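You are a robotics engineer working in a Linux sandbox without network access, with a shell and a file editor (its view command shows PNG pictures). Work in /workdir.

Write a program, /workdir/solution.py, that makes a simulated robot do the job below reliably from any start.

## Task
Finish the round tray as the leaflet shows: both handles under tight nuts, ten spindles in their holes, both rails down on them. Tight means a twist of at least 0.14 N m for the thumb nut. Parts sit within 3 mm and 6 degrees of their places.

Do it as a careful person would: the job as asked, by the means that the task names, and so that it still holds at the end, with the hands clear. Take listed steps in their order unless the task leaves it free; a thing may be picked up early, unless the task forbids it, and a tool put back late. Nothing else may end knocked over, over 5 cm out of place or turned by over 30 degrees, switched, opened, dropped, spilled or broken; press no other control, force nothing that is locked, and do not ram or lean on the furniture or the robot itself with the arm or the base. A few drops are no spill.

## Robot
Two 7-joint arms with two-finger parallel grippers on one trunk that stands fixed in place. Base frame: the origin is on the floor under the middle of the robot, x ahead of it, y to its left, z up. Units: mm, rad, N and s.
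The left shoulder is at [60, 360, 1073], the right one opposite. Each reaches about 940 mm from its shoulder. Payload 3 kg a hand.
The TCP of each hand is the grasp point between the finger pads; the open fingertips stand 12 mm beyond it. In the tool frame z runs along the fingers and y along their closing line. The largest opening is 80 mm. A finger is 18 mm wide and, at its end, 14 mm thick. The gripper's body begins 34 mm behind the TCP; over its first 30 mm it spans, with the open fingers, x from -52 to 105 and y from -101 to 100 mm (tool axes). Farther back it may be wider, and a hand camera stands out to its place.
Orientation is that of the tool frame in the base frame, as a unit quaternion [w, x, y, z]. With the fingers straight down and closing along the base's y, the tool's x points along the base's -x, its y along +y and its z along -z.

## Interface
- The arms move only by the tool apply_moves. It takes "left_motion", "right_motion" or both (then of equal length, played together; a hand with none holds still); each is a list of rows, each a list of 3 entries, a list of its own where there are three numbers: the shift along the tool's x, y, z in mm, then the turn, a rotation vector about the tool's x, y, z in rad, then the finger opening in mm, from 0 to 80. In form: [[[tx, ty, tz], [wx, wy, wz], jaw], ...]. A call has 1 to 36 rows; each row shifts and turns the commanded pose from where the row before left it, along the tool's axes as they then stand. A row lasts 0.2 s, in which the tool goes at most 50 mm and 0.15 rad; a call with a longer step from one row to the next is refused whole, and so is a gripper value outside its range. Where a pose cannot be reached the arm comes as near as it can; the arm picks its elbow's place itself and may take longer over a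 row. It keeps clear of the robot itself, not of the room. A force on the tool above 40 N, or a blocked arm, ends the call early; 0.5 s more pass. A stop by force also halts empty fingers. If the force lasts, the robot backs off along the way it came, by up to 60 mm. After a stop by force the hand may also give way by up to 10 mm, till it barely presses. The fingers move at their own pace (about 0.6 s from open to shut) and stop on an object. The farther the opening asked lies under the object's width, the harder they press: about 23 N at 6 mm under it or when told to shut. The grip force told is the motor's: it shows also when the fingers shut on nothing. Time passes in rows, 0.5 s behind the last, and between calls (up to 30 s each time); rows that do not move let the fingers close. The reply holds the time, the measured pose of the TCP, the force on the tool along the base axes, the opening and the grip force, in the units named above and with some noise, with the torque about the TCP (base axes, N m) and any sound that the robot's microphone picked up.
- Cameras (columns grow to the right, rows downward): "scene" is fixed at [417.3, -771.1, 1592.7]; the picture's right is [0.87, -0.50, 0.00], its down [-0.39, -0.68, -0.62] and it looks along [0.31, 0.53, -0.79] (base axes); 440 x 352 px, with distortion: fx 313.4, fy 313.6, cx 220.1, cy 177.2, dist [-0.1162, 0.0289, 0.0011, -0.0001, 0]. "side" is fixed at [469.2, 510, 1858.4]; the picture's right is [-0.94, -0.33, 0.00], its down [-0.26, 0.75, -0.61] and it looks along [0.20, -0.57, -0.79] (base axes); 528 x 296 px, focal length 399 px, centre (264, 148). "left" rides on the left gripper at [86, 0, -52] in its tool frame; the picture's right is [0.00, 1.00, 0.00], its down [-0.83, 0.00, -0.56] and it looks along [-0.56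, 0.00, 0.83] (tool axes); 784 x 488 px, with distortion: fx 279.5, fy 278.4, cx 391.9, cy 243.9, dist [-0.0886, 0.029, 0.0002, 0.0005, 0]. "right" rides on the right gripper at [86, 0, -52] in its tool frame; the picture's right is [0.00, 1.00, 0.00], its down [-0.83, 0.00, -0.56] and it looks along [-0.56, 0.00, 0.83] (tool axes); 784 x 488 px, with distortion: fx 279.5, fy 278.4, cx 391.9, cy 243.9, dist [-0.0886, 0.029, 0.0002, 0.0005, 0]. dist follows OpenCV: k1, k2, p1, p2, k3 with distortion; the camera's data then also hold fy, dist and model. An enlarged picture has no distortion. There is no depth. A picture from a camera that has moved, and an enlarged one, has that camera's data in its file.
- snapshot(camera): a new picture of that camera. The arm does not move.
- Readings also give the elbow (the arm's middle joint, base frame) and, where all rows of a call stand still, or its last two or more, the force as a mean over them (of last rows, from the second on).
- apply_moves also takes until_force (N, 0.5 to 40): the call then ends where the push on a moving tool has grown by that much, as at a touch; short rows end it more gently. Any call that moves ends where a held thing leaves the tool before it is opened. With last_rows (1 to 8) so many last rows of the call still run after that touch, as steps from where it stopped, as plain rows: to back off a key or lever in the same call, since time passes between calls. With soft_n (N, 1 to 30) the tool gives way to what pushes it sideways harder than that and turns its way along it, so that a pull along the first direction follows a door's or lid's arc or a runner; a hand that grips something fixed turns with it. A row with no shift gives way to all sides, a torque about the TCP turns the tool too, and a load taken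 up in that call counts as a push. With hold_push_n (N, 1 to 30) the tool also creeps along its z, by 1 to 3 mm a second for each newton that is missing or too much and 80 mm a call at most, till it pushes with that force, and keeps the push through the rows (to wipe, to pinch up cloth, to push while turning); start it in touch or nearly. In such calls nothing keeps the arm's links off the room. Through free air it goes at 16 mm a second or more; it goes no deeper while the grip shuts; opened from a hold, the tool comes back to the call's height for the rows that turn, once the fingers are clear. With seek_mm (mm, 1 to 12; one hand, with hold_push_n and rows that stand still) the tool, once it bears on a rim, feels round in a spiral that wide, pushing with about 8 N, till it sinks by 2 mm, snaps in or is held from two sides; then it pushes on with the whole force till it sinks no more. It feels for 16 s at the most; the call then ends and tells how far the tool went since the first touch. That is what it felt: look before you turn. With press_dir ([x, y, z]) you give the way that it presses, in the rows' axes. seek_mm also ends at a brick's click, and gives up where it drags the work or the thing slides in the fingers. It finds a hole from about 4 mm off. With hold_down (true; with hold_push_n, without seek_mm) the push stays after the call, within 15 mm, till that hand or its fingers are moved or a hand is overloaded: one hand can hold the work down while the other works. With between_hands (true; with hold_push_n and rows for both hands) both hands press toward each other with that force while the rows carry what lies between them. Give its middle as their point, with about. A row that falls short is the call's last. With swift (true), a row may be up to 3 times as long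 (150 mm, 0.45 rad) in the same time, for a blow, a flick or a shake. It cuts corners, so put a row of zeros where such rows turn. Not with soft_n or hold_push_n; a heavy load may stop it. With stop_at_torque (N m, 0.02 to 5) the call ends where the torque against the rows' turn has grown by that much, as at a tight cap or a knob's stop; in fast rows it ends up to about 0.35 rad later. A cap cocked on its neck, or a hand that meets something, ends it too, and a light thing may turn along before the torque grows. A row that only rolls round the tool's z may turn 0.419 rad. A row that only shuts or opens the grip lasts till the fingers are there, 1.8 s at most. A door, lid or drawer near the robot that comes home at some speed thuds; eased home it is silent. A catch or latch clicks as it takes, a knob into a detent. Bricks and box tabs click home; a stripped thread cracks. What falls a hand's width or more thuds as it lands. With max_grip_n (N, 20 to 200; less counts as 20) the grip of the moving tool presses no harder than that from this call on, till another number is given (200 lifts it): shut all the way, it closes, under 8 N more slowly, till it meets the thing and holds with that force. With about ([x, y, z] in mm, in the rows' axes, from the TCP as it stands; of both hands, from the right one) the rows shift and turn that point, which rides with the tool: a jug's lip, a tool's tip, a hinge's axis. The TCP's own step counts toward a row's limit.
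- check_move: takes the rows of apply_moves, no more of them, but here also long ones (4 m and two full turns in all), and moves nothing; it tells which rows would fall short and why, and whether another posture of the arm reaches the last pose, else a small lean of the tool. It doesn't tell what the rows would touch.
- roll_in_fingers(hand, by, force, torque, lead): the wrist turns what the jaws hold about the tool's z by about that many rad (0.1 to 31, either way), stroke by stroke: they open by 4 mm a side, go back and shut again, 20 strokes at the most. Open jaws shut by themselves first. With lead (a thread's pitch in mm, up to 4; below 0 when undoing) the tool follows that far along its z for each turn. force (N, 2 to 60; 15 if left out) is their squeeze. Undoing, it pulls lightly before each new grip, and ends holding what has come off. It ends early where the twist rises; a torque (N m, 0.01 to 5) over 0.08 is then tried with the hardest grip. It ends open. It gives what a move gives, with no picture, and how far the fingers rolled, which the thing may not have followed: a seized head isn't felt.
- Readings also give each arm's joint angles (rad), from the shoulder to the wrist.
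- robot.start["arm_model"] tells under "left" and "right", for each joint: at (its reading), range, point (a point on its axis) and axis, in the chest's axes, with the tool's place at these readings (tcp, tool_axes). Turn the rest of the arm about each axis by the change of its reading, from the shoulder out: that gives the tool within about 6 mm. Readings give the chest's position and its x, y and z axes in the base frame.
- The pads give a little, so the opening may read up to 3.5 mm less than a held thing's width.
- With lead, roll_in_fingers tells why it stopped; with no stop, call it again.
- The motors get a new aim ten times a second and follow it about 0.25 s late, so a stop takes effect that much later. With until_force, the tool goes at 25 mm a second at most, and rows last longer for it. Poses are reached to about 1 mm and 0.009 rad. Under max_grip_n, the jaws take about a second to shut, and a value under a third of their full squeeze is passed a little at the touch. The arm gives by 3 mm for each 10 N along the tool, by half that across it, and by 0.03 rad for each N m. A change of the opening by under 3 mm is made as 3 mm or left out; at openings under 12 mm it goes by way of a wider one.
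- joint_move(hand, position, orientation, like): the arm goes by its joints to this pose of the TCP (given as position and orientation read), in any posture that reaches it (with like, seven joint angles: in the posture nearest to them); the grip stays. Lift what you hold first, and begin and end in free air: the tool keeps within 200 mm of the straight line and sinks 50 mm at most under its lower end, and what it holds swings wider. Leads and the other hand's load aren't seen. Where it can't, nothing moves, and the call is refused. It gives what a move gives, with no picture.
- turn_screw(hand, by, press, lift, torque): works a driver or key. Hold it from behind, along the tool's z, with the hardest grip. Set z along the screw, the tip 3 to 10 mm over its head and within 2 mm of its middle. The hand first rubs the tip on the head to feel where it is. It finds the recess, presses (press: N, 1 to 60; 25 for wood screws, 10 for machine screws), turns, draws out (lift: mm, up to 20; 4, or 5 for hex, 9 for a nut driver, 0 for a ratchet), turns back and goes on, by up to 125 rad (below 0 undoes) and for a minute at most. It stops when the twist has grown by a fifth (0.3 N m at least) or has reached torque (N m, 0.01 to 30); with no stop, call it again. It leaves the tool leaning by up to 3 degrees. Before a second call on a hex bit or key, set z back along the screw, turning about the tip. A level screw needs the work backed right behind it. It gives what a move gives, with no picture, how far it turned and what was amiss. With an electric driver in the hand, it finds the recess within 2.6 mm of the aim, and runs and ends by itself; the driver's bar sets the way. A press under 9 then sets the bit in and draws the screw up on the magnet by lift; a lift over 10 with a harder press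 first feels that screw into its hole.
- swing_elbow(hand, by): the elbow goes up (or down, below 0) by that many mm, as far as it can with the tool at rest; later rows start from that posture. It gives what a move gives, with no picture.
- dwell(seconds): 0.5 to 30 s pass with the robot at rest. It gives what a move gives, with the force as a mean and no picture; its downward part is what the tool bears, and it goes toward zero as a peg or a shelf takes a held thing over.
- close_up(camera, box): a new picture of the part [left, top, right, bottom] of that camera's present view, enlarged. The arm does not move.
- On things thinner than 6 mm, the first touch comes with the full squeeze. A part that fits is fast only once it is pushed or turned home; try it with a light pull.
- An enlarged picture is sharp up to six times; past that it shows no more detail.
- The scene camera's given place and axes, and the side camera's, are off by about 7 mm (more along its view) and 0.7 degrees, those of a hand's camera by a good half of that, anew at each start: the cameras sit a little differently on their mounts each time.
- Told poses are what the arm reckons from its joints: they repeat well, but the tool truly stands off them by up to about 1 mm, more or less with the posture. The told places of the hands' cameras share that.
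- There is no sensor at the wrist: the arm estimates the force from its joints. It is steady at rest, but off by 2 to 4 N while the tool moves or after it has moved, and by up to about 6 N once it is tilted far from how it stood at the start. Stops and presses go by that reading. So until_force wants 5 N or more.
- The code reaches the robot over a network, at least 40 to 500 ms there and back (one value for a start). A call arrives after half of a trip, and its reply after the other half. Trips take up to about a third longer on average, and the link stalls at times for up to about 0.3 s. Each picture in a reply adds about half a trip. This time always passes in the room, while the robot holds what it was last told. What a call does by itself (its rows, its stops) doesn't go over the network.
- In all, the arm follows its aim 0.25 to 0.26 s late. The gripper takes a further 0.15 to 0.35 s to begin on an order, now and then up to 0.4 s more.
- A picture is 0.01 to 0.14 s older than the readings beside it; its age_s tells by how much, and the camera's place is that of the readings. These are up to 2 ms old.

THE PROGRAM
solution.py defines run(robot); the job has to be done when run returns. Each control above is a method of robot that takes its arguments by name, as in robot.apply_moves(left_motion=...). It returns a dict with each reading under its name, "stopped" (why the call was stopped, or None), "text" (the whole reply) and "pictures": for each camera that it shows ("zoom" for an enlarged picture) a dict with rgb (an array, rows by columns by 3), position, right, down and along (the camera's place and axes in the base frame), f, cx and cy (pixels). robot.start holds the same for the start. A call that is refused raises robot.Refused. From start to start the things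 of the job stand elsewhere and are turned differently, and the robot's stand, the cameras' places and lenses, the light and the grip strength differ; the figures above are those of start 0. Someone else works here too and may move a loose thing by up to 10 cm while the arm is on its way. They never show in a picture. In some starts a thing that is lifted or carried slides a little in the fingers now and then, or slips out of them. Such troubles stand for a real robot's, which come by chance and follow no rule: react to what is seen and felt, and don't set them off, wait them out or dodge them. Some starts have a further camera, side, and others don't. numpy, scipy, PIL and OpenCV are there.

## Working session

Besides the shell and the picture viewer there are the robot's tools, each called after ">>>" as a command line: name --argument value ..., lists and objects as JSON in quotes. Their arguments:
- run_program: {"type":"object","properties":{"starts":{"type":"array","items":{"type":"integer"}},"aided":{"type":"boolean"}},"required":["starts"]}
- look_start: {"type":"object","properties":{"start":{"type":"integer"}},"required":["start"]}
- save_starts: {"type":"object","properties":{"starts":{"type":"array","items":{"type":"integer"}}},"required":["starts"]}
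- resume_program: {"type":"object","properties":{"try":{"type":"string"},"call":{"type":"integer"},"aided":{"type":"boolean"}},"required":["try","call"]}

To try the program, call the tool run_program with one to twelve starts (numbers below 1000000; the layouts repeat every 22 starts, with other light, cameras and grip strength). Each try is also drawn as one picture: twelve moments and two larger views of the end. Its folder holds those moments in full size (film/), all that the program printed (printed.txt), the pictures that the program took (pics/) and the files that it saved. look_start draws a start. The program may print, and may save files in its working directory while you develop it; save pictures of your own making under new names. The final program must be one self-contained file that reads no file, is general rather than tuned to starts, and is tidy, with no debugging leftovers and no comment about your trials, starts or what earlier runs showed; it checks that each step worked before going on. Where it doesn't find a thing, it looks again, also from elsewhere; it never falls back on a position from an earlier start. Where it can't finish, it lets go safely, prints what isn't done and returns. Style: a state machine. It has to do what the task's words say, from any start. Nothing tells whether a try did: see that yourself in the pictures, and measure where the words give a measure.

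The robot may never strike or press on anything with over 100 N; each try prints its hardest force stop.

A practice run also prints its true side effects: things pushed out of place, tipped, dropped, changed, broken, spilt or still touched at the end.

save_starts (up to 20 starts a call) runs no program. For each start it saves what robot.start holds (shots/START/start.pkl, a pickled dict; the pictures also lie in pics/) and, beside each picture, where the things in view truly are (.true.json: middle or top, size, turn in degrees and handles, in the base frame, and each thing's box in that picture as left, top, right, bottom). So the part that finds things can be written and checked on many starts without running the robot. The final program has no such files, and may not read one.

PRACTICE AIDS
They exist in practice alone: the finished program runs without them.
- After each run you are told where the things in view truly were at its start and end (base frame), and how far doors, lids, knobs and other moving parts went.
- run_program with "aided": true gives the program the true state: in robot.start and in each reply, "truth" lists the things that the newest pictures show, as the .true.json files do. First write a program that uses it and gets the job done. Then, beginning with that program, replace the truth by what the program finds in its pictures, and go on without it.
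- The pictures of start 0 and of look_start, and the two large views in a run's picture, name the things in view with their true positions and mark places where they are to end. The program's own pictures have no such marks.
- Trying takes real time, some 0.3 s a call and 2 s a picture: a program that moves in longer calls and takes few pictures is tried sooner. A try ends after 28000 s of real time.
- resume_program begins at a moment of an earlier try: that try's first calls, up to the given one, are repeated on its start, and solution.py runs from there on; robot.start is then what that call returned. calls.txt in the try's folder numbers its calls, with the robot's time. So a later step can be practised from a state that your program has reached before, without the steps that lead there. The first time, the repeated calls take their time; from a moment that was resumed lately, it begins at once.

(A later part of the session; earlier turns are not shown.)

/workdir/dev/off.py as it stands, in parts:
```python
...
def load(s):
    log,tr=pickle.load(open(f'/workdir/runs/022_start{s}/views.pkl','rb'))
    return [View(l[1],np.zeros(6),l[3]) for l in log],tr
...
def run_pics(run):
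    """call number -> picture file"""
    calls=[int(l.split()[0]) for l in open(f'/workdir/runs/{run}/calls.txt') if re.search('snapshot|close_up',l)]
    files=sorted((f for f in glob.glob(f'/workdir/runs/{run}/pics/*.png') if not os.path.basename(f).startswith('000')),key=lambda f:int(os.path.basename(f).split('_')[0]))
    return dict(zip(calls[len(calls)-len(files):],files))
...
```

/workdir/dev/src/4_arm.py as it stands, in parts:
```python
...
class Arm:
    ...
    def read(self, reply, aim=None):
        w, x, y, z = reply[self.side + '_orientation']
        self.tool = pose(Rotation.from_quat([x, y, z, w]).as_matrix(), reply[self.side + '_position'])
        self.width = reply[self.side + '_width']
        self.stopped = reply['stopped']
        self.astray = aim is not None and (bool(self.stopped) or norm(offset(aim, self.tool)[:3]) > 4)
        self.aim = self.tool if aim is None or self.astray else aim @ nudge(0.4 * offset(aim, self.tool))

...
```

```bash
cd /workdir; ls runs | tail -15; cat /tmp/rr.py; python3 /tmp/rr.py 57 | cut -c1-260; cat dev/lg.sh dev/st.sh
```

```text
056_start70
056_start73
056_start76
057_start79
057_start80
057_start81
057_start82
057_start83
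057_start84
057_start85
057_start86
057_start87
057_start88
057_start89
057_start90
import re,glob,sys
for f in sorted(glob.glob('runs/*/debug.txt')):
    run=f.split('/')[1]
    if int(run[:3])<int(sys.argv[1]): continue
    L=open(f).read().split('\n'); S=[i for i,l in enumerate(L) if l.startswith('==')]
    for k,i in enumerate(S[:-1]):
        m=re.match(r'== CHECK call (\d+) .* (far|near) rail try(\d)',L[i])
        if m:
            mv=[l for l in L[S[k-1]:i] if re.match(r'\s+#\d+ t',l)]
            after=[l for l in L[i:S[k+1]] if 'fit rail' in l]
            sq=lambda s: re.sub(r'\s+',' ',s).replace('[ ','[').replace('-0. ','0 ').replace('0. ','0 ')
            last=sq(mv[-1]); prev=sq(mv[-2])
            print(run[:3],run[9:],m[2],m[1],'OK ' if 'CHOOSE' in L[S[k+1]] else 'BAD',re.search(r'\[.*',prev)[0][:75],'|',re.search(r'f \[.*?\]',last)[0],'HEARD' if 'heard' in last else '','|',sq(after[0])[18:24] if after else '')
057 79 far 748 OK  [821.4 -336.8 810.7] y1.29 [0 -0.01] f [-0.1 2.6 3.5] w 20.1 g23  | f [0 2.5 3.9]  | 0.95 [
057 79 near 945 BAD [626.3 -274.9 810.8] y1.44 [-0.02 -0.07] f [-0.9 1.3 1.1] w 20.1 g23  | f [-0.8 1.1 1.8]  | 0.45 [
057 79 near 992 OK  [624.5 -302.3 810.6] y1.63 [-0.01 0 ] f [0 3.2 1.2] w 20.1 g23  | f [0 3.2 1.7]  | 0.95 [
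057 80 far 665 OK  [823.5 -294.9 810.9] y1.39 [0 0.] f [0.3 0 -0.1] w 19.8 g37  | f [0.4 0.1 0.3]  | 0.99 [
057 80 near 849 OK  [618.3 -270.9 809. ] y1.60 [0 0.01] f [-0.2 -1.3 0 ] w 19.8 g37  | f [-0.3 -1.4 -0.3]  | 0.96 [
057 81 far 759 OK  [822.6 -289.4 811.2] y1.41 [0 -0.] f [0.4 -2.2 -0.6] w 19.9 g32  | f [0.4 -2.2 -0.3]  | 0.93 [
057 81 near 1167 OK  [625.8 -264.8 810 ] y1.57 [0 -0.] f [0.7 -2.4 -1.7] w 19.9 g32  | f [0.8 -2.5 -1.3]  | 0.95 [
057 82 far 665 OK  [824.2 -330.7 810.9] y1.25 [0 -0.01] f [0.8 -1.9 0.5] w 20.0 g28  | f [0.9 -1.9 0.9]  | 0.95 [
057 82 near 881 BAD [611.9 -278.1 813.4] y1.51 [-0.01 0 ] f [0.1 -0.3 -0.4] w 20.0 g28  | f [0.1 -0.3 0.1]  | 0.31 [
057 82 near 1022 OK  [611.5 -279.3 810.7] y1.53 [0 -0.] f [0.3 -1.8 -0.6] w 20.0 g28  | f [0.3 -1.8 -0.2]  | 0.94 [
057 82 near 1139 OK  [611.1 -279.6 810.5] y1.53 [0 0.] f [0.2 -0.8 -0.7] w 20.0 g28  | f [0.2 -0.8 -0.3]  | 0.93 [
057 83 far 686 OK  [816.3 -300 811.1] y1.30 [0 -0.] f [0.5 -3.8 -0.1] w 20.2 g21  | f [0.4 -3.6 0.4]  | 0.99 [
057 83 near 862 OK  [593.5 -266.2 810.2] y1.62 [-0.01 0 ] f [0.2 -3.2 -1.9] w 20.2 g21  | f [0.4 -3.3 -1.5]  | 0.96 [
057 84 far 699 OK  [820.9 -297.9 811.9] y1.36 [0.02 0.04] f [-0.8 -1.5 -0.6] w 19.8 g43  | f [-0.8 -1.5 -0.1]  | 0.93 [
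057 84 near 876 OK  [639. -265.7 810 ] y1.55 [0 -0.01] f [-0.3 -2.6 -1.5] w 19.8 g43  | f [-0.3 -2.6 -1.1]  | 0.96 [
057 85 far 693 OK  [819.3 -313.6 813. ] y1.33 [0.02 0.06] f [2.6 0.8 -1.6] w 19.8 g31  | f [2.5 0.9 -1.2]  | 0.95 [
057 85 near 869 OK  [619.6 -271.4 810.7] y1.55 [0 0.01] f [2.9 -0.5 -0.7] w 20.0 g31  | f [2.8 -0.5 -0.3]  | 0.97 [
057 86 far 645 OK  [821.7 -311.1 810.6] y1.33 [0.01 0 ] f [1. 0.4 0.1] w 19.9 g34  | f [0.6 0.5 1. ]  | 0.98 [
057 87 far 730 OK  [829.3 -288.9 817. ] y1.49 [0 0.01] f [-0.7 0.8 0.9] w 19.6 g29  | f [-0.8 0.9 1.1]  | 0.99 [
057 87 near 930 OK  [639.7 -329.9 810.3] y1.93 [0 -0.01] f [-0.5 0.3 0.6] w 19.9 g29  | f [-0.6 0.6 0.8]  | 0.97 [
057 88 far 734 OK  [819.2 -275.6 812. ] y1.45 [0.01 0 ] f [0.2 1.4 0.9] w 19.9 g38  | f [0.2 1.5 1.2]  | 0.97 [
057 88 near 959 BAD [617.6 -260.6 810.8] y1.58 [0 -0.] f [2.5 1.8 -1.2] w 19.9 g38  | f [2.5 1.8 -0.8]  | 0.94 [
057 88 near 1083 OK  [617.3 -260.4 810.1] y1.59 [0 -0.] f [0.6 0.3 0.8] w 19.9 g38  | f [0.7 0.3 1.1]  | 0.96 [
057 89 far 763 OK  [818.4 -312.5 811. ] y1.27 [0 0.] f [-1.8 0.8 1.2] w 19.9 g31  | f [-1.8 0.7 1.5]  | 0.98 [
057 89 near 1133 OK  [625.6 -263.4 810.6] y1.54 [0 -0.] f [-2. -0.1 -0.3] w 19.9 g31  | f [-2. -0.2 0.3]  | 0.98 [
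057 90 far 718 OK  [811.1 -335.9 810.9] y1.19 [0 -0.01] f [-0.5 0.2 -0.6] w 19.9 g40  | f [-0.5 0.4 -0.3]  | 0.97 [
057 90 near 923 BAD [605.3 -283. 812.7] y1.56 [-0.01 0 ] f [-2. 1.3 -1.1] w 19.8 g40  | f [-2.1 1.2 -0.7]  | 0.26 [
057 90 near 1062 BAD [605.3 -286. 810.7] y1.58 [-0.01 -0.01] f [-1.5 0.4 0.2] w 19.9 g40  | f [-1.4 0.4 0.5]  | 0.39 [
057 90 near 1179 OK  [605.2 -285.4 810.5] y1.58 [-0.01 -0.01] f [-0.8 1.7 -0.3] w 19.9 g40  | f [-0.7 1.5 0.3]  | 0.96 [
#!/bin/bash
# lg.sh run from to : the log between two call numbers
awk -v a=$2 -v b=$3 '/^ +#[0-9]+/{n=substr($1,2)+0} /^==/{n=$4+0} n>=a && n<=b' /workdir/runs/$1/debug.txt | grep -vE 'snapshot|close_up' | sed -E 's/ +/ /g; s/\[ /[/g; s/ \]/]/g; s/-0\. /0 /g; s/-0\.\]/0]/g; s/0\. /0 /g; s/0\.\]/0]/g; s/ q6 [0-9.]+//; s/apply //; s/stopped in row/row/; s/\(right hand\)//' | cut -c1-${4:-150}
#!/bin/bash
# st.sh run : compact state sequence
grep '^==' /workdir/runs/$1/debug.txt | grep -v CHOOSE | awk '{n=$2; sub("SLIDE_","SL",n); sub("RUN_DOWN","RD",n); sub("TIGHTEN","TI",n); sub("SEARCH","SE",n); sub("CHECK","CK",n); sub("PLACE","PL",n); sub("PICK","PK",n); if(n=="LIFT") next; printf "%s%s ", n,$4}'; echo
```

```bash
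cd /workdir; for a in "057_start82 868 890" "057_start90 908 928" "057_start90 1048 1066" "057_start88 945 975" "057_start79 932 950"; do echo "##### $a"; dev/lg.sh $a 140; done
```

```text
##### 057_start82 868 890
 #868 t1552 n7 [766.9 -533.3 743.3] y-0.01 [0 -0.01] f [0.9 -1. -0.4] w 32.0 
 #869 t1553 n2 [767. -533.4 743.1] y-0.01 [-0.01 0] f [0.4 -0.8 -0.5] w 20.0 g28 
== LIFT call 869 t1553 cpu49 near rail try1
 #870 t1555 n5 [766.9 -533.4 758.4] y-0.01 [-0.01 0] f [0.6 -0.4 -3.9] w 20.0 g28 
== PLACE call 870 t1555 cpu49 near rail try1
 #871 t1556 n5 [766.4 -533.5 835.8] y-0.01 [-0.01 0] f [1.1 -1.1 -1.9] w 20.0 g28 
 #872 t1560 n16 [610.5 -279.4 835.4] y1.53 [0.01 0] f [0.2 -1.9 -0.9] w 20.0 g28 
 fit rail-held v1 r2.5 0.56 [610.6 -280.4 821.] d [-0.5 -1. 0 1.7 -0.2 0.4]
 fit rail-held v1 r2.5 0.36 [610.8 -280.9 821.1] d [-0.3 0.4 0 0.1 0 -0.1]
 fit rail-held v1 r2.5 0.51 [610.5 -277.2 821.1] d [-0.7 0.2 0 -0.1 0 0.4]
 fit rail-held v1 r2.5 0.47 [610.8 -283.1 821.5] d [-0.2 0.1 0.1 -0.7 0.1 0.1]
 fit rail-held v1 r2.5 0.38 [611.4 -275.1 821.4] d [0.1 0.5 -0.1 -0.1 0 0]
 fit rail-held v1 r4.0 0.93 [610.7 -281.1 816.9] d [-0.4 -1.7 -4.1 0.1 -0.2 1.]
 fit tray v1 r4.0 0.93 [753.5 -285.5 759.6] d [0.3 0.3 0.3 0 0 0.1]
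 marks 0.93
 #874 t1562 n4 [612. -277.5 835.] y1.51 [0 -0.01] f [-0.7 -1.6 -1.1] w 20.0 g28 
 fit rail-held v1 r2.5 0.92 [611.9 -279.5 816.3] d [0 -0.1 0 0 -0.1 0]
 fit tray v1 r2.0 0.93 [753.5 -285.7 759.4] d [0 -0.2 0.1 0 0 0]
 marks 0.95
 #876 t1564 n5 [611. -277.3 826.4] y1.51 [0 -0.01] f [-0.2 0 -0.6] w 20.0 g28 
 #877 t1567 n10 [611.7 -278.2 814.3] y1.51 [-0.01 0] f [0.4 -0.6 -0.5] w 20.0 g28 
 #878 t1568 n3 [611.9 -278. 813.3] y1.51 [-0.01 0] f [-0.1 -0.4 -0.5] w 20.0 g28 
 fit rail-held v1 r2.5 0.95 [611.6 -279.6 794.3] d [0 0.1 0 0 -0.1 0]
 #880 t1569 n2 [611.9 -278.1 813.4] y1.51 [-0.01 0] f [0.1 -0.3 -0.4] w 20.0 g28 
 #881 t1570 n2 [611.9 -278.1 813.4] y1.51 [-0.01 0] f [0.1 -0.3 0.1] w 32.0 
== CHECK call 881 t1570 cpu50 near rail try1
 #882 t1572 n4 [611.6 -277.4 833.3] y1.51 [-0.01 -0.01] f [0.1 -2.2 -2.2] w 32.0 
 #883 t1574 n5 [611.6 -277.6 858.5] y1.51 [-0.01 0] f [0 -0.9 -3.3] w 32.0 
 fit tray v1 r3.0 0.80 [753.1 -285.4 759.3] d [-0.4 0.3 0 0 0 -0.3]
 marks 0.80
 fit rail v1 r4.0 0.31 [609.2 -278.4 794.] d [-1. 0.4 0.7 -0.5 -0.5 -0.2]
 fit rail v1 r2.0 0.27 [610.2 -278.7 792.7] d [-0.1 0 -0.6 0.7 -0.3 0.2]
 fit rail v1 r7.0 0.37 [608.3 -278.2 793.9] d [-2. 0.5 0.6 -1.6 -2. -0.2]
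 #885 t1575 n1 [611.4 -277.4 866.4] y1.51 [-0.01 0] f [-0.5 -1.1 -2.9] w 32.0 
 #886 t1579 n17 [752.8 -286.1 949.3] y3.25 [0 0] f [0.8 -0.8 -0.1] w 79.8 
 #888 t1583 n16 [753.4 -284.8 949.8] y1.68 [0 0] f [0.6 -1.3 -0.5] w 79.8 
 #890 t1586 n16 [752.6 -285.8 949.5] y0.11 [0 0] f [0.7 0.2 -0.7] w 79.8 
##### 057_start90 908 928
 fit rail v1 r4.0 0.85 [719.2 -542.8 728.5] d [-0.5 -0.1 0.2 0 0 0]
 fit rail v1 r2.0 0.86 [719.2 -542.8 728.5] d [-0.5 -0.1 0.2 0 0 0]
 fit rail v1 r7.0 0.85 [719.1 -542.8 728.5] d [-0.5 -0.1 0.2 0 0 0]
 #909 t1857 n2 [719.5 -542.6 763.7] y-0.02 [0 0] f [-1.6 1.3 -0.1] w 31.9 
 #910 t1859 n7 [719.9 -542.6 744.] y-0.02 [0 0] f [-1.8 0.5 1.] w 31.9 
 #911 t1860 n2 [719.9 -542.6 744.] y-0.02 [0 0] f [-2.1 1.1 2.2] w 19.9 g40 
== LIFT call 911 t1860 cpu67 near rail try1
 #912 t1862 n5 [719.6 -542.8 758.4] y-0.02 [0 0] f [-1. 1.1 -1.9] w 19.9 g40 
== PLACE call 912 t1862 cpu67 near rail try1
 #913 t1864 n5 [719.2 -542.8 838.] y-0.02 [0 0] f [-1.9 1. -2.4] w 19.9 g40 
 #914 t1868 n16 [604.3 -284.8 838.] y1.58 [0 0] f [-2.2 -0.1 0.1] w 19.8 g41 
 fit rail-held v1 r2.5 0.56 [604.2 -287.4 822.3] d [-0.1 -1.7 -0.2 -0.2 -0.1 0.2]
 fit rail-held v1 r2.5 0.44 [604.1 -287.7 822.8] d [-0.2 0.1 0.1 -1. 0 0.2]
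 fit rail-held v1 r2.5 0.36 [604.9 -283.5 822.5] d [0.6 0.2 0 -0.9 -0.1 0.3]
 fit rail-held v1 r2.5 0.43 [604.3 -289.9 823.3] d [0 -0.2 0.1 -1. 0 0.1]
 fit rail-held v1 r2.5 0.32 [603.6 -281.4 822.9] d [-0.7 0.3 0.1 0.3 0 0]
 fit rail-held v1 r4.0 0.92 [604. -287.8 820.2] d [-0.3 -2. -2.3 0.3 -0.3 1.7]
 fit tray v1 r4.0 0.92 [748. -283.4 759.8] d [-0.3 0.2 0.4 0 0 0.1]
 marks 0.93
 #916 t1870 n4 [605.2 -282.9 834.5] y1.56 [-0.01 0] f [-1.2 0.5 -0.3] w 19.8 g40 
 fit rail-held v1 r2.5 0.94 [604.8 -285.9 816.7] d [0 -0.1 0 0 -0.1 0.1]
 fit tray v1 r2.0 0.93 [748.1 -283.4 759.8] d [0 0 0.4 0 0 0]
 marks 0.97
 #918 t1873 n5 [605.4 -282.9 826.] y1.56 [-0.01 0] f [-1.7 1.1 0] w 19.8 g40 
 #919 t1876 n11 [605.5 -283.1 814.2] y1.56 [-0.01 0] f [-1.2 1.6 -0.1] w 19.8 g40 
 #920 t1877 n4 [605.3 -283. 812.7] y1.56 [-0.01 0] f [-2.1 1.3 -1.1] w 19.8 g40 
 fit rail-held v1 r2.5 0.97 [605. -286.6 794.7] d [0 0 -0.1 0 0 0]
 #922 t1879 n2 [605.3 -283. 812.7] y1.56 [-0.01 0] f [-2. 1.3 -1.1] w 19.8 g40 
 #923 t1880 n2 [605.3 -283. 812.7] y1.56 [-0.01 0] f [-2.1 1.2 -0.7] w 31.9 
== CHECK call 923 t1880 cpu68 near rail try1
 #924 t1882 n4 [605.3 -282.6 832.9] y1.56 [-0.01 0] f [-0.2 0.3 -2.5] w 31.9 
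 #925 t1884 n5 [605.6 -283.4 857.3] y1.56 [-0.01 0] f [-2.1 0.4 -1.7] w 31.9 
 fit tray v1 r3.0 0.75 [747.4 -282.8 759.6] d [-0.7 0.5 0.2 0 0 -0.4]
 marks 0.73
 fit rail v1 r4.0 0.26 [603.7 -284.4 793.3] d [-0.7 -0.3 -0.2 0.2 -0.7 0]
 fit rail v1 r2.0 0.30 [603.8 -284.7 793.6] d [-0.6 -0.6 0.1 0.2 -0.4 0.1]
 fit rail v1 r7.0 0.30 [603. -284.8 795.2] d [-1.4 -0.7 1.7 -0.8 -0.7 -0.4]
 #927 t1885 n1 [604.9 -282.7 866.4] y1.56 [-0.01 0] f [-1.6 1.5 -1.8] w 31.9 
 #928 t1890 n17 [747.8 -283.1 950.1] y3.25 [0 0] f [-2. 1.5 -2.1] w 80.0 
##### 057_start90 1048 1066
 #1048 t2162 n2 [702. -577.2 763.9] y1.61 [0 0] f [-1.8 0.7 0.6] w 31.9 
 #1049 t2165 n8 [702.2 -577.2 744.] y1.60 [0 0] f [-0.7 0.8 0.5] w 31.9 
 #1050 t2166 n2 [702.2 -577.2 744.1] y1.60 [0 0] f [-0.5 0.7 0.6] w 19.9 g40 
== LIFT call 1050 t2166 cpu106 near rail try3
 #1051 t2168 n5 [702.2 -577.4 758.9] y1.60 [0 0] f [-0.3 0.7 -2.3] w 19.9 g40 
== PLACE call 1051 t2168 cpu106 near rail try3
 #1052 t2170 n5 [701.7 -576.7 838.1] y1.60 [0 0] f [-1. 2.1 -1.3] w 19.9 g40 
 #1053 t2174 n14 [604.3 -285.3 837.1] y1.59 [0 0] f [0.3 0.3 -0.7] w 19.9 g40 
 fit rail-held v1 r2.5 0.93 [604.1 -285.4 821.6] d [-0.4 0 0.3 0.3 -0.2 0.3]
 fit tray v1 r4.0 0.73 [748. -283.2 759.5] d [-0.4 -0.2 0.1 0 0 0]
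 marks 0.67
 #1055 t2176 n5 [605.6 -285.8 832.] y1.58 [0 0] f [-1. 1.4 -0.6] w 19.9 g40 
 fit rail-held v1 r2.5 0.93 [605.1 -285.9 816.3] d [0 0.1 0 0 -0.1 0]
 fit tray v1 r2.0 0.72 [747.9 -283.2 759.6] d [-0.1 0 0.2 0 0 0]
 marks 0.64
 #1057 t2178 n5 [605.3 -284.9 823.8] y1.58 [-0.01 -0.01] f [-0.9 0.9 -0.4] w 19.9 g40 
 #1058 t2181 n11 [605.4 -285.9 810.6] y1.58 [-0.01 -0.01] f [-1.5 0.4 0.1] w 19.9 g39 
 #1059 t2183 n3 [605.3 -286. 810.7] y1.58 [-0.01 -0.01] f [-1.3 0.5 0.1] w 19.9 g40 
 fit rail-held v1 r2.5 0.94 [604.8 -286.1 795.] d [0 -0.3 0 0.1 0 0.1]
 #1061 t2184 n2 [605.3 -286. 810.7] y1.58 [-0.01 -0.01] f [-1.5 0.4 0.2] w 19.9 g40 
 #1062 t2186 n2 [605.3 -286. 810.7] y1.58 [-0.01 -0.01] f [-1.4 0.4 0.5] w 31.9 
== CHECK call 1062 t2186 cpu107 near rail try3
 #1063 t2187 n4 [604.3 -285.6 830.1] y1.58 [-0.01 -0.01] f [-1.5 1.4 -2.] w 31.9 
 #1064 t2189 n5 [605.1 -285.9 855.5] y1.58 [-0.01 -0.01] f [-1. 1.6 -1.6] w 31.9 
 fit tray v1 r3.0 0.81 [748.1 -283.3 759.7] d [0.2 -0.1 0.4 0 0 -0.1]
 marks 0.77
 fit rail v1 r4.0 0.39 [606.6 -285.6 793.2] d [1.4 -0.5 -0.6 3.1 1.6 -0.4]
 fit rail v1 r2.0 0.33 [606.5 -285.4 793.6] d [1.3 -0.3 -0.2 2.4 2.3 -0.5]
 fit rail v1 r7.0 0.47 [606.6 -285.1 792.7] d [1.4 0 -1.1 4.4 1.6 -0.4]
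 #1066 t2191 n1 [604.7 -285.7 866.4] y1.58 [-0.01 0] f [-1.1 2.5 -1.5] w 31.9 
##### 057_start88 945 975
 #945 t1786 n3 [763.2 -526.9 764.7] y0.07 [0 0] f [1.5 1.1 -1.2] w 32.0 
 #946 t1788 n8 [762.9 -526.6 744.6] y0.07 [0 0] f [2.6 1.6 -0.3] w 32.0 
 #947 t1790 n2 [762.9 -526.6 744.6] y0.07 [0 0] f [2.6 1.6 -0.3] w 19.9 g38 
== LIFT call 947 t1790 cpu52 near rail try1
 #948 t1792 n5 [762.5 -526.4 759.6] y0.07 [0 0] f [1.2 2.1 -0.5] w 19.9 g38 
== PLACE call 948 t1792 cpu52 near rail try1
 #949 t1793 n5 [762.3 -526.4 837.] y0.07 [0 0] f [1.7 3.3 -1.4] w 19.9 g38 
 #950 t1797 n15 [617.8 -259.4 836.4] y1.57 [0 0] f [1.3 1. 0.7] w 19.9 g38 
 fit rail-held v1 r2.5 0.95 [617.6 -259. 820.8] d [-0.4 0.2 0 0.1 -0.1 0.1]
 fit tray v1 r4.0 0.95 [759.8 -259.2 759.7] d [-0.4 -0.2 -0.3 0 0 0.3]
 marks 0.94
 #952 t1799 n4 [617.2 -260.2 831.9] y1.58 [0 0] f [0.5 0.1 -0.2] w 19.9 g38 
 fit rail-held v1 r2.5 0.96 [617.3 -259.8 816.1] d [0 0 0 0 -0.1 0]
 fit tray v1 r2.0 0.97 [759.9 -259.1 759.5] d [0.1 0.1 -0.5 0 0 0]
 marks 0.96
 #954 t1801 n5 [618. -260.5 823.2] y1.58 [0 0] f [1. -0.7 -0.7] w 19.9 g38 
 #955 t1804 n10 [617.6 -260.6 810.8] y1.58 [0 0] f [2.5 1.8 -1.3] w 19.9 g39 
 #956 t1805 n3 [617.6 -260.6 810.9] y1.58 [0 0] f [2.4 1.8 -1.3] w 19.9 g38 
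 fit rail-held v1 r2.5 0.98 [617.5 -260.5 795.1] d [0 -0.1 0 0 -0.1 0]
 #958 t1807 n2 [617.6 -260.6 810.8] y1.58 [0 0] f [2.5 1.8 -1.2] w 19.9 g38 
 #959 t1808 n2 [617.6 -260.6 810.9] y1.58 [0 0] f [2.5 1.8 -0.8] w 32.0 
== CHECK call 959 t1808 cpu52 near rail try1
 #960 t1810 n4 [617.7 -261.3 830.2] y1.58 [-0.01 0] f [0.3 1.3 -1.4] w 32.0 
 #961 t1812 n5 [617.4 -260.4 855.1] y1.58 [0 0] f [2.2 0.5 -0.2] w 32.0 
 fit tray v1 r3.0 0.84 [759.8 -258.8 759.5] d [-0.2 0.2 -0.5 0 0 -0.1]
 marks 0.79
 fit rail v1 r4.0 0.94 [615.4 -261.2 796.7] d [-1.3 -0.9 3.3 2.9 -9.1 -1.2]
 #963 t1813 n1 [617.3 -260.6 866.1] y1.58 [-0.01 0] f [2. 0.5 -2.] w 32.0 
 #964 t1817 n17 [759.9 -258.7 949.5] y3.28 [0 0] f [1.6 1.5 -0.4] w 80.0 
 #966 t1821 n16 [760.3 -259. 950] y1.71 [0 -0.01] f [2.9 0.6 -0.1] w 80.0 
 #968 t1826 n16 [759.7 -258.5 949.6] y0.14 [0 0] f [3.6 -0.1 0.9] w 80.0 
 #970 t1830 n16 [759.3 -258.8 949.3] y-1.43 [0 0] f [0.3 0.1 0.2] w 80.0 
 fit tray v4 r7.0 0.82 [759.3 -259.3 759.9] d [-0.5 3.5 -0.1 0 0 0.5]
 marks 0.78
 marks 0.78
 marks 0.67
 marks 0.67
 marks 0.54
 marks 0.54
 fit tray v4 r3.0 0.82 [759.3 -259.3 759.9] d [0 0 -0.1 0 0 0]
 marks 0.78
 #972 t1835 n4 [758.8 -259.6 950.4] y-1.43 [0 -0.01] f [0.3 -0.4 -0.3] w 80.0 
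 #974 t1839 n16 [759.7 -259.5 950.3] y0.14 [0 0] f [0.9 0.4 0.1] w 80.0 
##### 057_start79 932 950
 #932 t1794 n5 [625.3 -277.6 833.3] y1.44 [-0.01 -0.06] f [-2. 0.4 -1.] w 20.1 g23 
 fit rail-held v1 r2.5 0.96 [624.1 -303.8 817.3] d [0.1 -0.3 0 0.1 -0.1 0.1]
 fit tray v1 r2.0 0.93 [767. -294.4 760.3] d [-0.1 0 0.1 0 0 0]
 marks 0.92
 #934 t1796 n5 [625.6 -276.8 824.5] y1.44 [-0.02 -0.06] f [-0.1 0.5 -0.5] w 20.1 g23 
 #935 t1798 n11 [625.7 -276.6 820.8] y1.44 [-0.01 -0.06] f [-1.8 1.2 1.5] w 20.1 g23 STOP row 6 : the force on the tool changed by as much a
 fit rail-held v1 r2.5 0.95 [624.4 -302.8 804.8] d [0 0 0 0.1 -0.1 0]
 #937 t1800 n2 [625.5 -276.6 823.5] y1.44 [-0.02 -0.06] f [-1.8 0.7 0] w 20.1 g23 
 #938 t1801 n5 [625.3 -276.6 833.] y1.44 [-0.01 -0.07] f [0 1.2 -0.7] w 20.1 g22 
 fit rail-held v1 r2.5 0.95 [624.3 -303. 817.3] d [0 0 0 0 -0.1 0]
 fit tray v1 r2.0 0.91 [767.3 -294.4 760.3] d [0.3 0 0.1 0 0 0]
 marks 0.88
 #940 t1803 n5 [626.3 -274.9 823.9] y1.44 [-0.01 -0.07] f [-1. 2. 0.3] w 20.1 g23 
 #941 t1806 n11 [625.9 -274.4 811.8] y1.44 [-0.01 -0.07] f [-0.5 0.9 2.] w 20.1 g23 
 #942 t1807 n3 [626.2 -274.8 810.7] y1.44 [-0.02 -0.07] f [-0.9 1.2 1.2] w 20.1 g23 
 fit rail-held v1 r2.5 0.97 [624.9 -301.3 794.8] d [0 -0.1 0 -0.1 0 0]
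 #944 t1809 n2 [626.3 -274.9 810.8] y1.44 [-0.02 -0.07] f [-0.9 1.3 1.1] w 20.1 g23 
 #945 t1810 n2 [626.3 -274.9 810.8] y1.44 [-0.02 -0.07] f [-0.8 1.1 1.8] w 31.9 
== CHECK call 945 t1810 cpu63 near rail try1
 #946 t1812 n4 [626.3 -274.9 830.6] y1.44 [-0.02 -0.07] f [-0.9 1.9 1.9] w 31.9 
 #947 t1813 n5 [626.2 -274.8 855.5] y1.44 [-0.02 -0.07] f [-1.2 2.7 1.2] w 31.9 
 fit tray v1 r3.0 0.80 [766.9 -294.3 760.6] d [-0.4 0.1 0.4 0 0 -0.1]
 marks 0.74
 fit rail v1 r4.0 0.45 [622.3 -300.9 794.4] d [-1.8 0.8 -0.2 -0.7 -2.8 -0.1]
 fit rail v1 r2.0 0.45 [623.1 -301.7 793.6] d [-1.1 0 -1. 0.7 -1.1 0.3]
 fit rail v1 r7.0 0.79 [620.7 -301.4 798.8] d [-3.5 0.3 4.3 -4.7 -3.4 -0.8]
 #949 t1815 n1 [626. -274.9 868.7] y1.44 [-0.02 -0.07] f [-2. 3.2 -0.8] w 31.9 
 #950 t1819 n18 [767. -294.8 950.1] y3.24 [0 0] f [-1. 1.3 0.8] w 80.2 
```

```bash
cd /workdir; cat /tmp/v.py; python3 - <<'E'
import glob,cv2,numpy as np
rows=[]
for run,cs in (('057_start82',(879,884,887)),('057_start90',(921,926,929)),('057_start90',(1060,1065,1068)),('057_start88',(957,962,965)),('057_start79',(943,948,951))):
    ims=[]
    for c in cs:
        f=glob.glob(f'runs/{run}/pics/{c:03d}_right.png') or glob.glob(f'runs/{run}/pics/{c}_*.png')
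        ims.append(cv2.resize(cv2.imread(f[0]),(588,366),interpolation=cv2.INTER_AREA) if f else np.zeros((366,588,3),np.uint8))
    rows.append(np.hstack(ims))
cv2.imwrite('/tmp/a.png',np.vstack(rows))
E
```

```text
import sys
exec(open('/workdir/dev/off.py').read())
run=sys.argv[1]; calls=list(map(int,sys.argv[2:])); P=run_pics(run)
ims=[cv2.imread(P[c]) for c in calls]; ims=[cv2.resize(i,(784,488)) for i in ims]
if len(ims)%2: ims.append(0*ims[0])
cv2.imwrite('/tmp/a.png',np.vstack([np.hstack(ims[i:i+2]) for i in range(0,len(ims),2)]))
```

View /tmp/a.png

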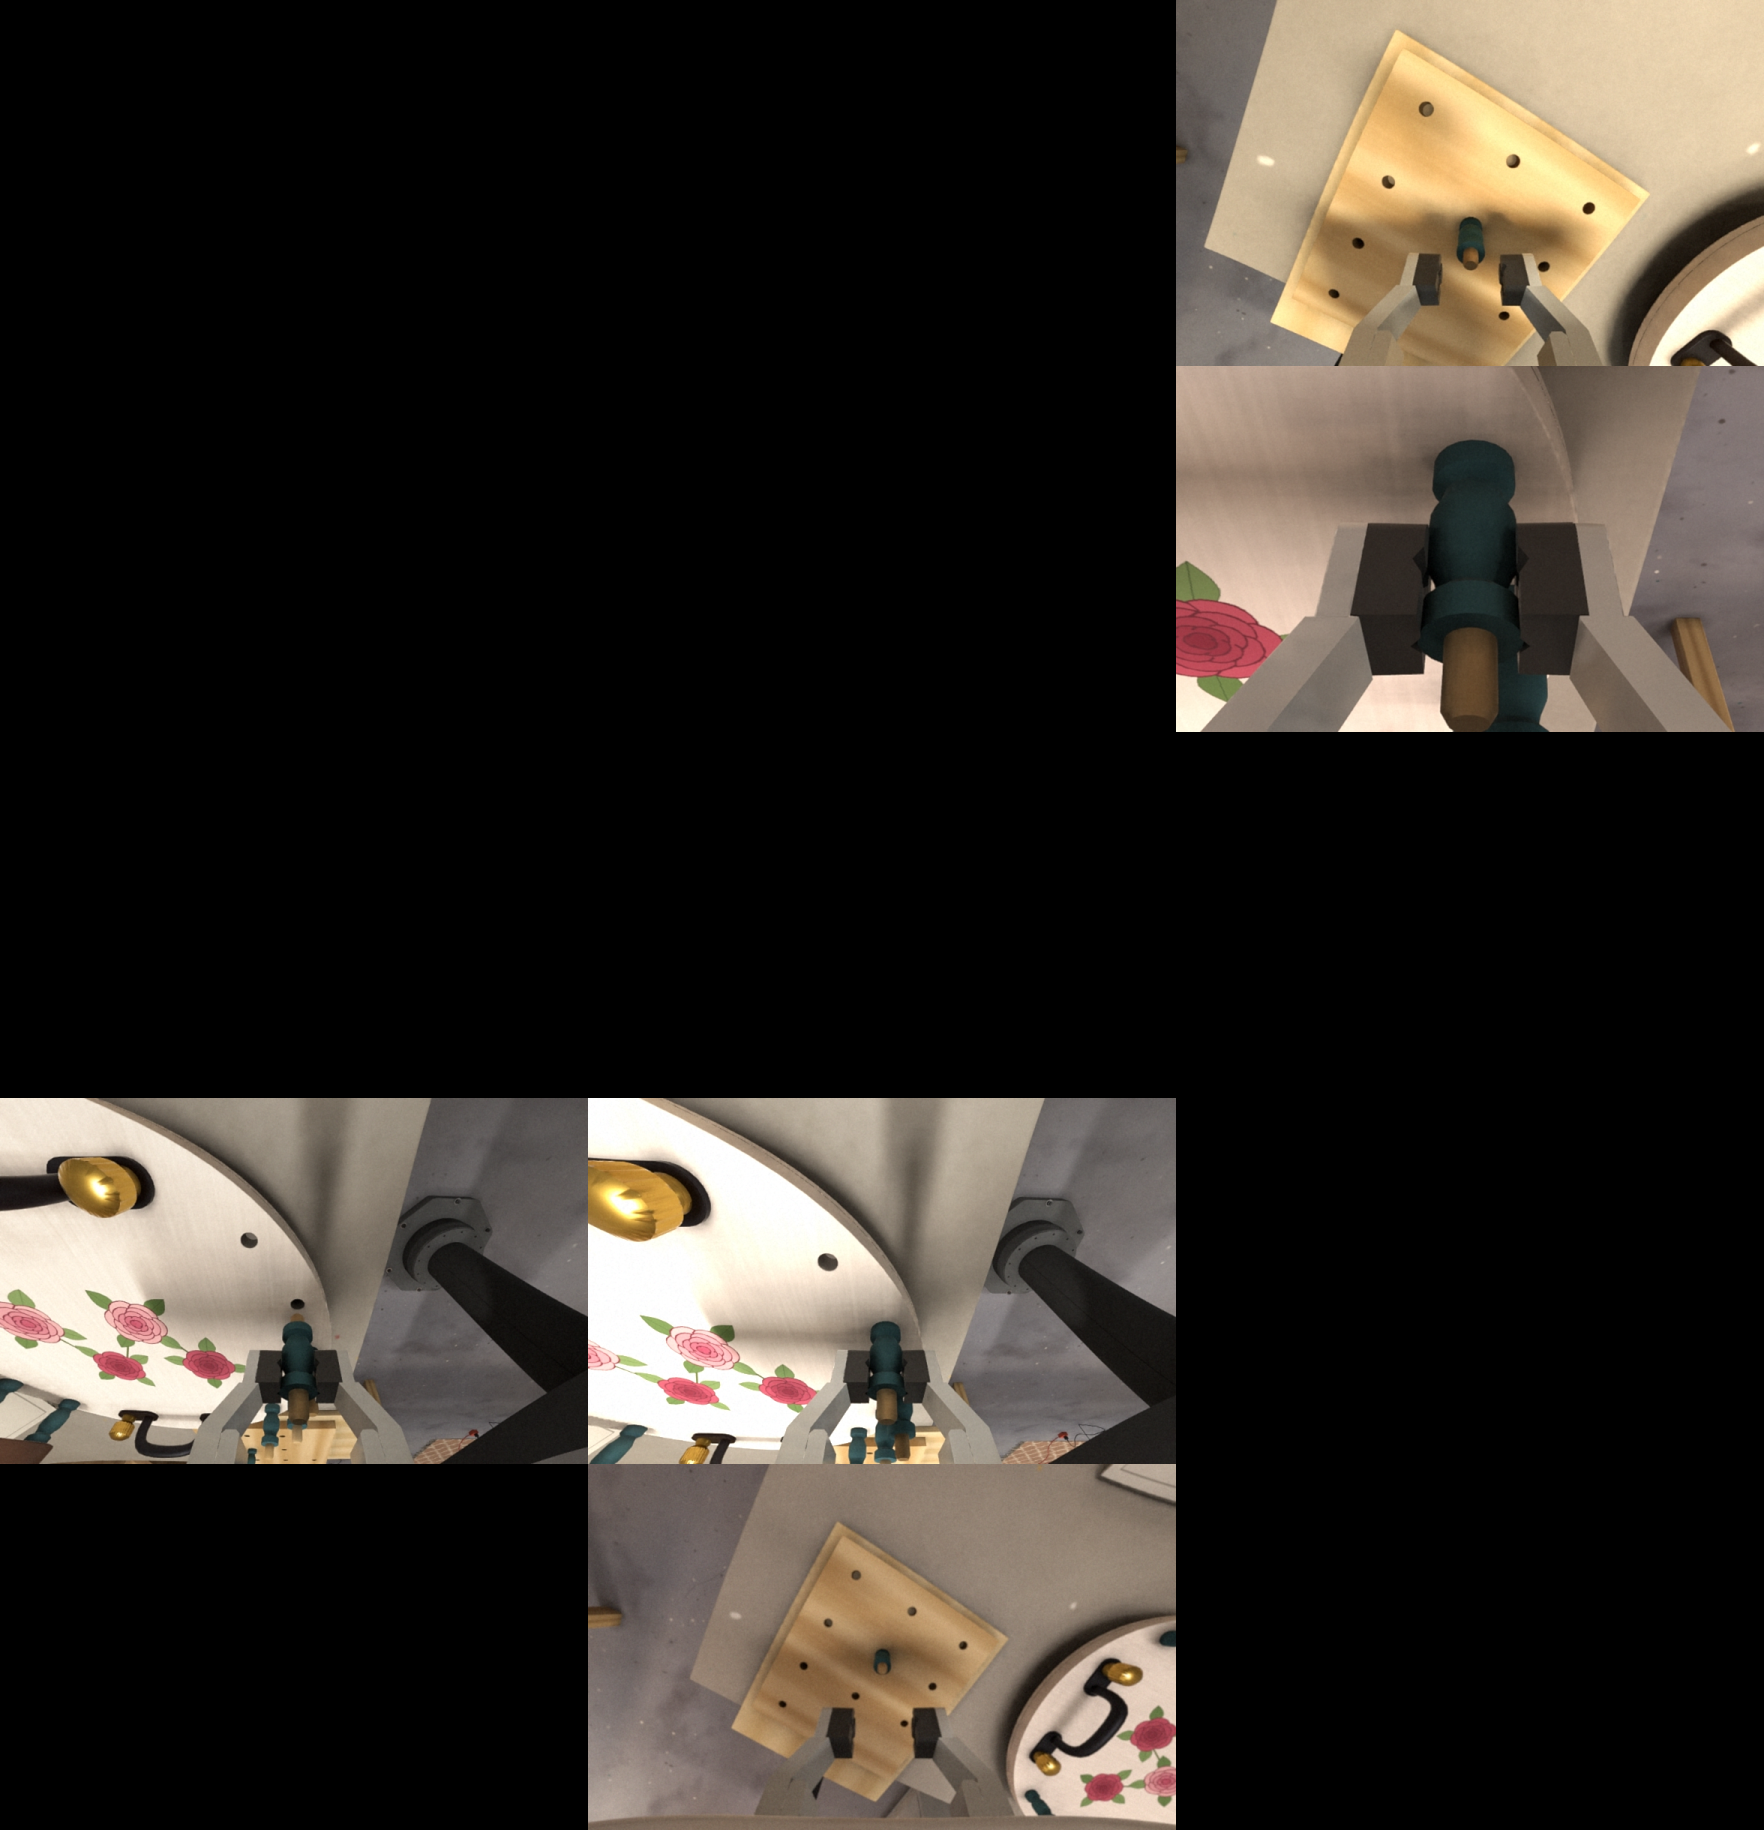

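```bash
cd /workdir; python3 - <<'E'
exec(open('/workdir/dev/off.py').read())
rows=[]
for run,cs in (('057_start82',(879,884,887)),('057_start90',(921,926,929)),('057_start90',(1060,1065,1067)),('057_start88',(957,962,965)),('057_start79',(943,948,951))):
    P=run_pics(run); ims=[]
    for c in cs:
        c=c if c in P else c+1
        ims.append(cv2.resize(cv2.imread(P[c]),(540,336),interpolation=cv2.INTER_AREA))
    rows.append(np.hstack(ims))
cv2.imwrite('/tmp/a.png',np.vstack(rows))
E
```

```text
(no output)
```

View /tmp/a.png

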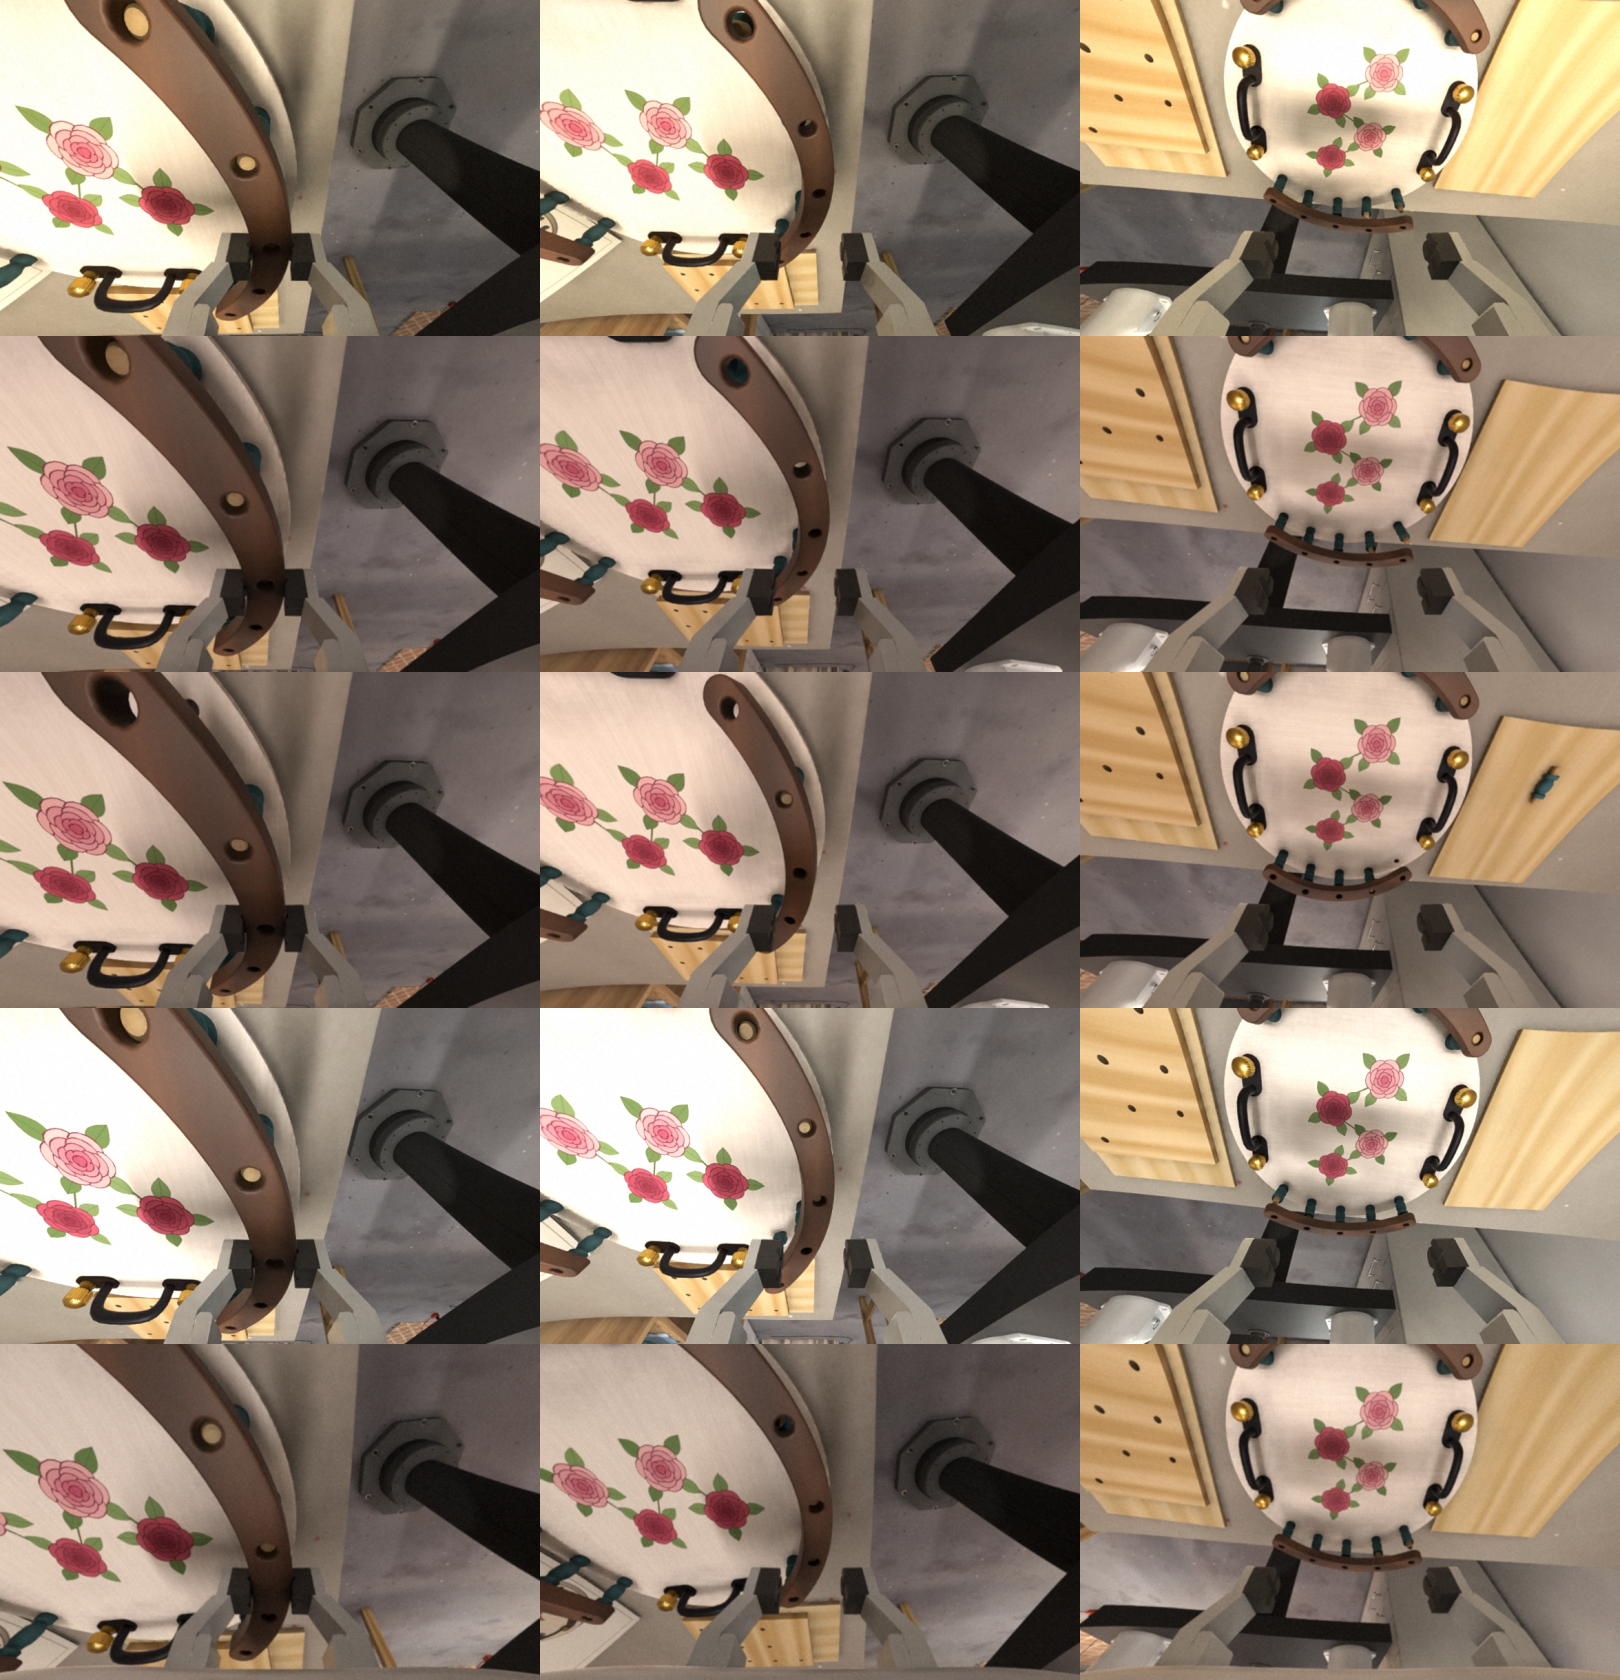

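```bash
cd /workdir; ls runs | grep -E '^04[0-9]' | tr '\n' ' '; python3 - <<'E'
import glob,pickle,numpy as np,collections
for pre in ('040','041','043','044','045','046','047','048','049'):
    R=[]
    for f in sorted(glob.glob(f'runs/{pre}*/rec.pkl')):
        R+=pickle.load(open(f,'rb'))
    if not R: continue
    print('\n',pre,len(R),collections.Counter(r.get('bad') for r in R))
    H=[(r['h'],r.get('bad')) for r in R if 'h' in r and 'o' in r]
    for lo,hi in ((-2,-.4),(-.4,.3),(.3,.7),(.7,1.3),(1.3,2),(2,3)):
        S=[b for h,b in H if lo<=h<hi]
        if S: print('   ',lo,hi,len(S),collections.Counter(S))
E
grep -h FIRST runs/04*/debug.txt | sort | cut -c1-11 | uniq -c
```

```text
040_start29 040_start30 040_start31 040_start32 040_start33 040_start34 040_start37 040_start42 041_start29 041_start30 041_start31 041_start32 042_start45 042_start46 042_start47 042_start48 042_start49 042_start50 042_start51 042_start52 042_start53 042_start54 043_start29 043_start31 043_start32 043_start33 043_start36 043_start47 043_start48 043_start52 044_start48 045_start29 045_start31 045_start32 045_start33 045_start36 045_start47 045_start48 045_start52 046_start36 047_start47 048_start29 048_start31 048_start32 048_start33 048_start36 048_start47 048_start48 048_start52 049_start36 
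 043 30 Counter({'': 23, 'held': 5, 'open': 1, 'regrip': 1})
    -0.4 0.3 24 Counter({'': 23, 'open': 1})

 044 32 Counter({'': 31, 'seen': 1})
    0.7 1.3 11 Counter({'': 10, 'seen': 1})
    1.3 2 7 Counter({'': 7})
    2 3 14 Counter({'': 14})

 045 60 Counter({'': 48, 'hung': 5, 'open': 2, 'regrip': 2, 'held': 1, 'seen': 1, 'odd': 1})
    0.3 0.7 5 Counter({'': 5})
    0.7 1.3 12 Counter({'': 11, 'open': 1})
    1.3 2 17 Counter({'': 16, 'open': 1})
    2 3 17 Counter({'': 16, 'seen': 1})
      1 FIRST False
     19 FIRST True 
```

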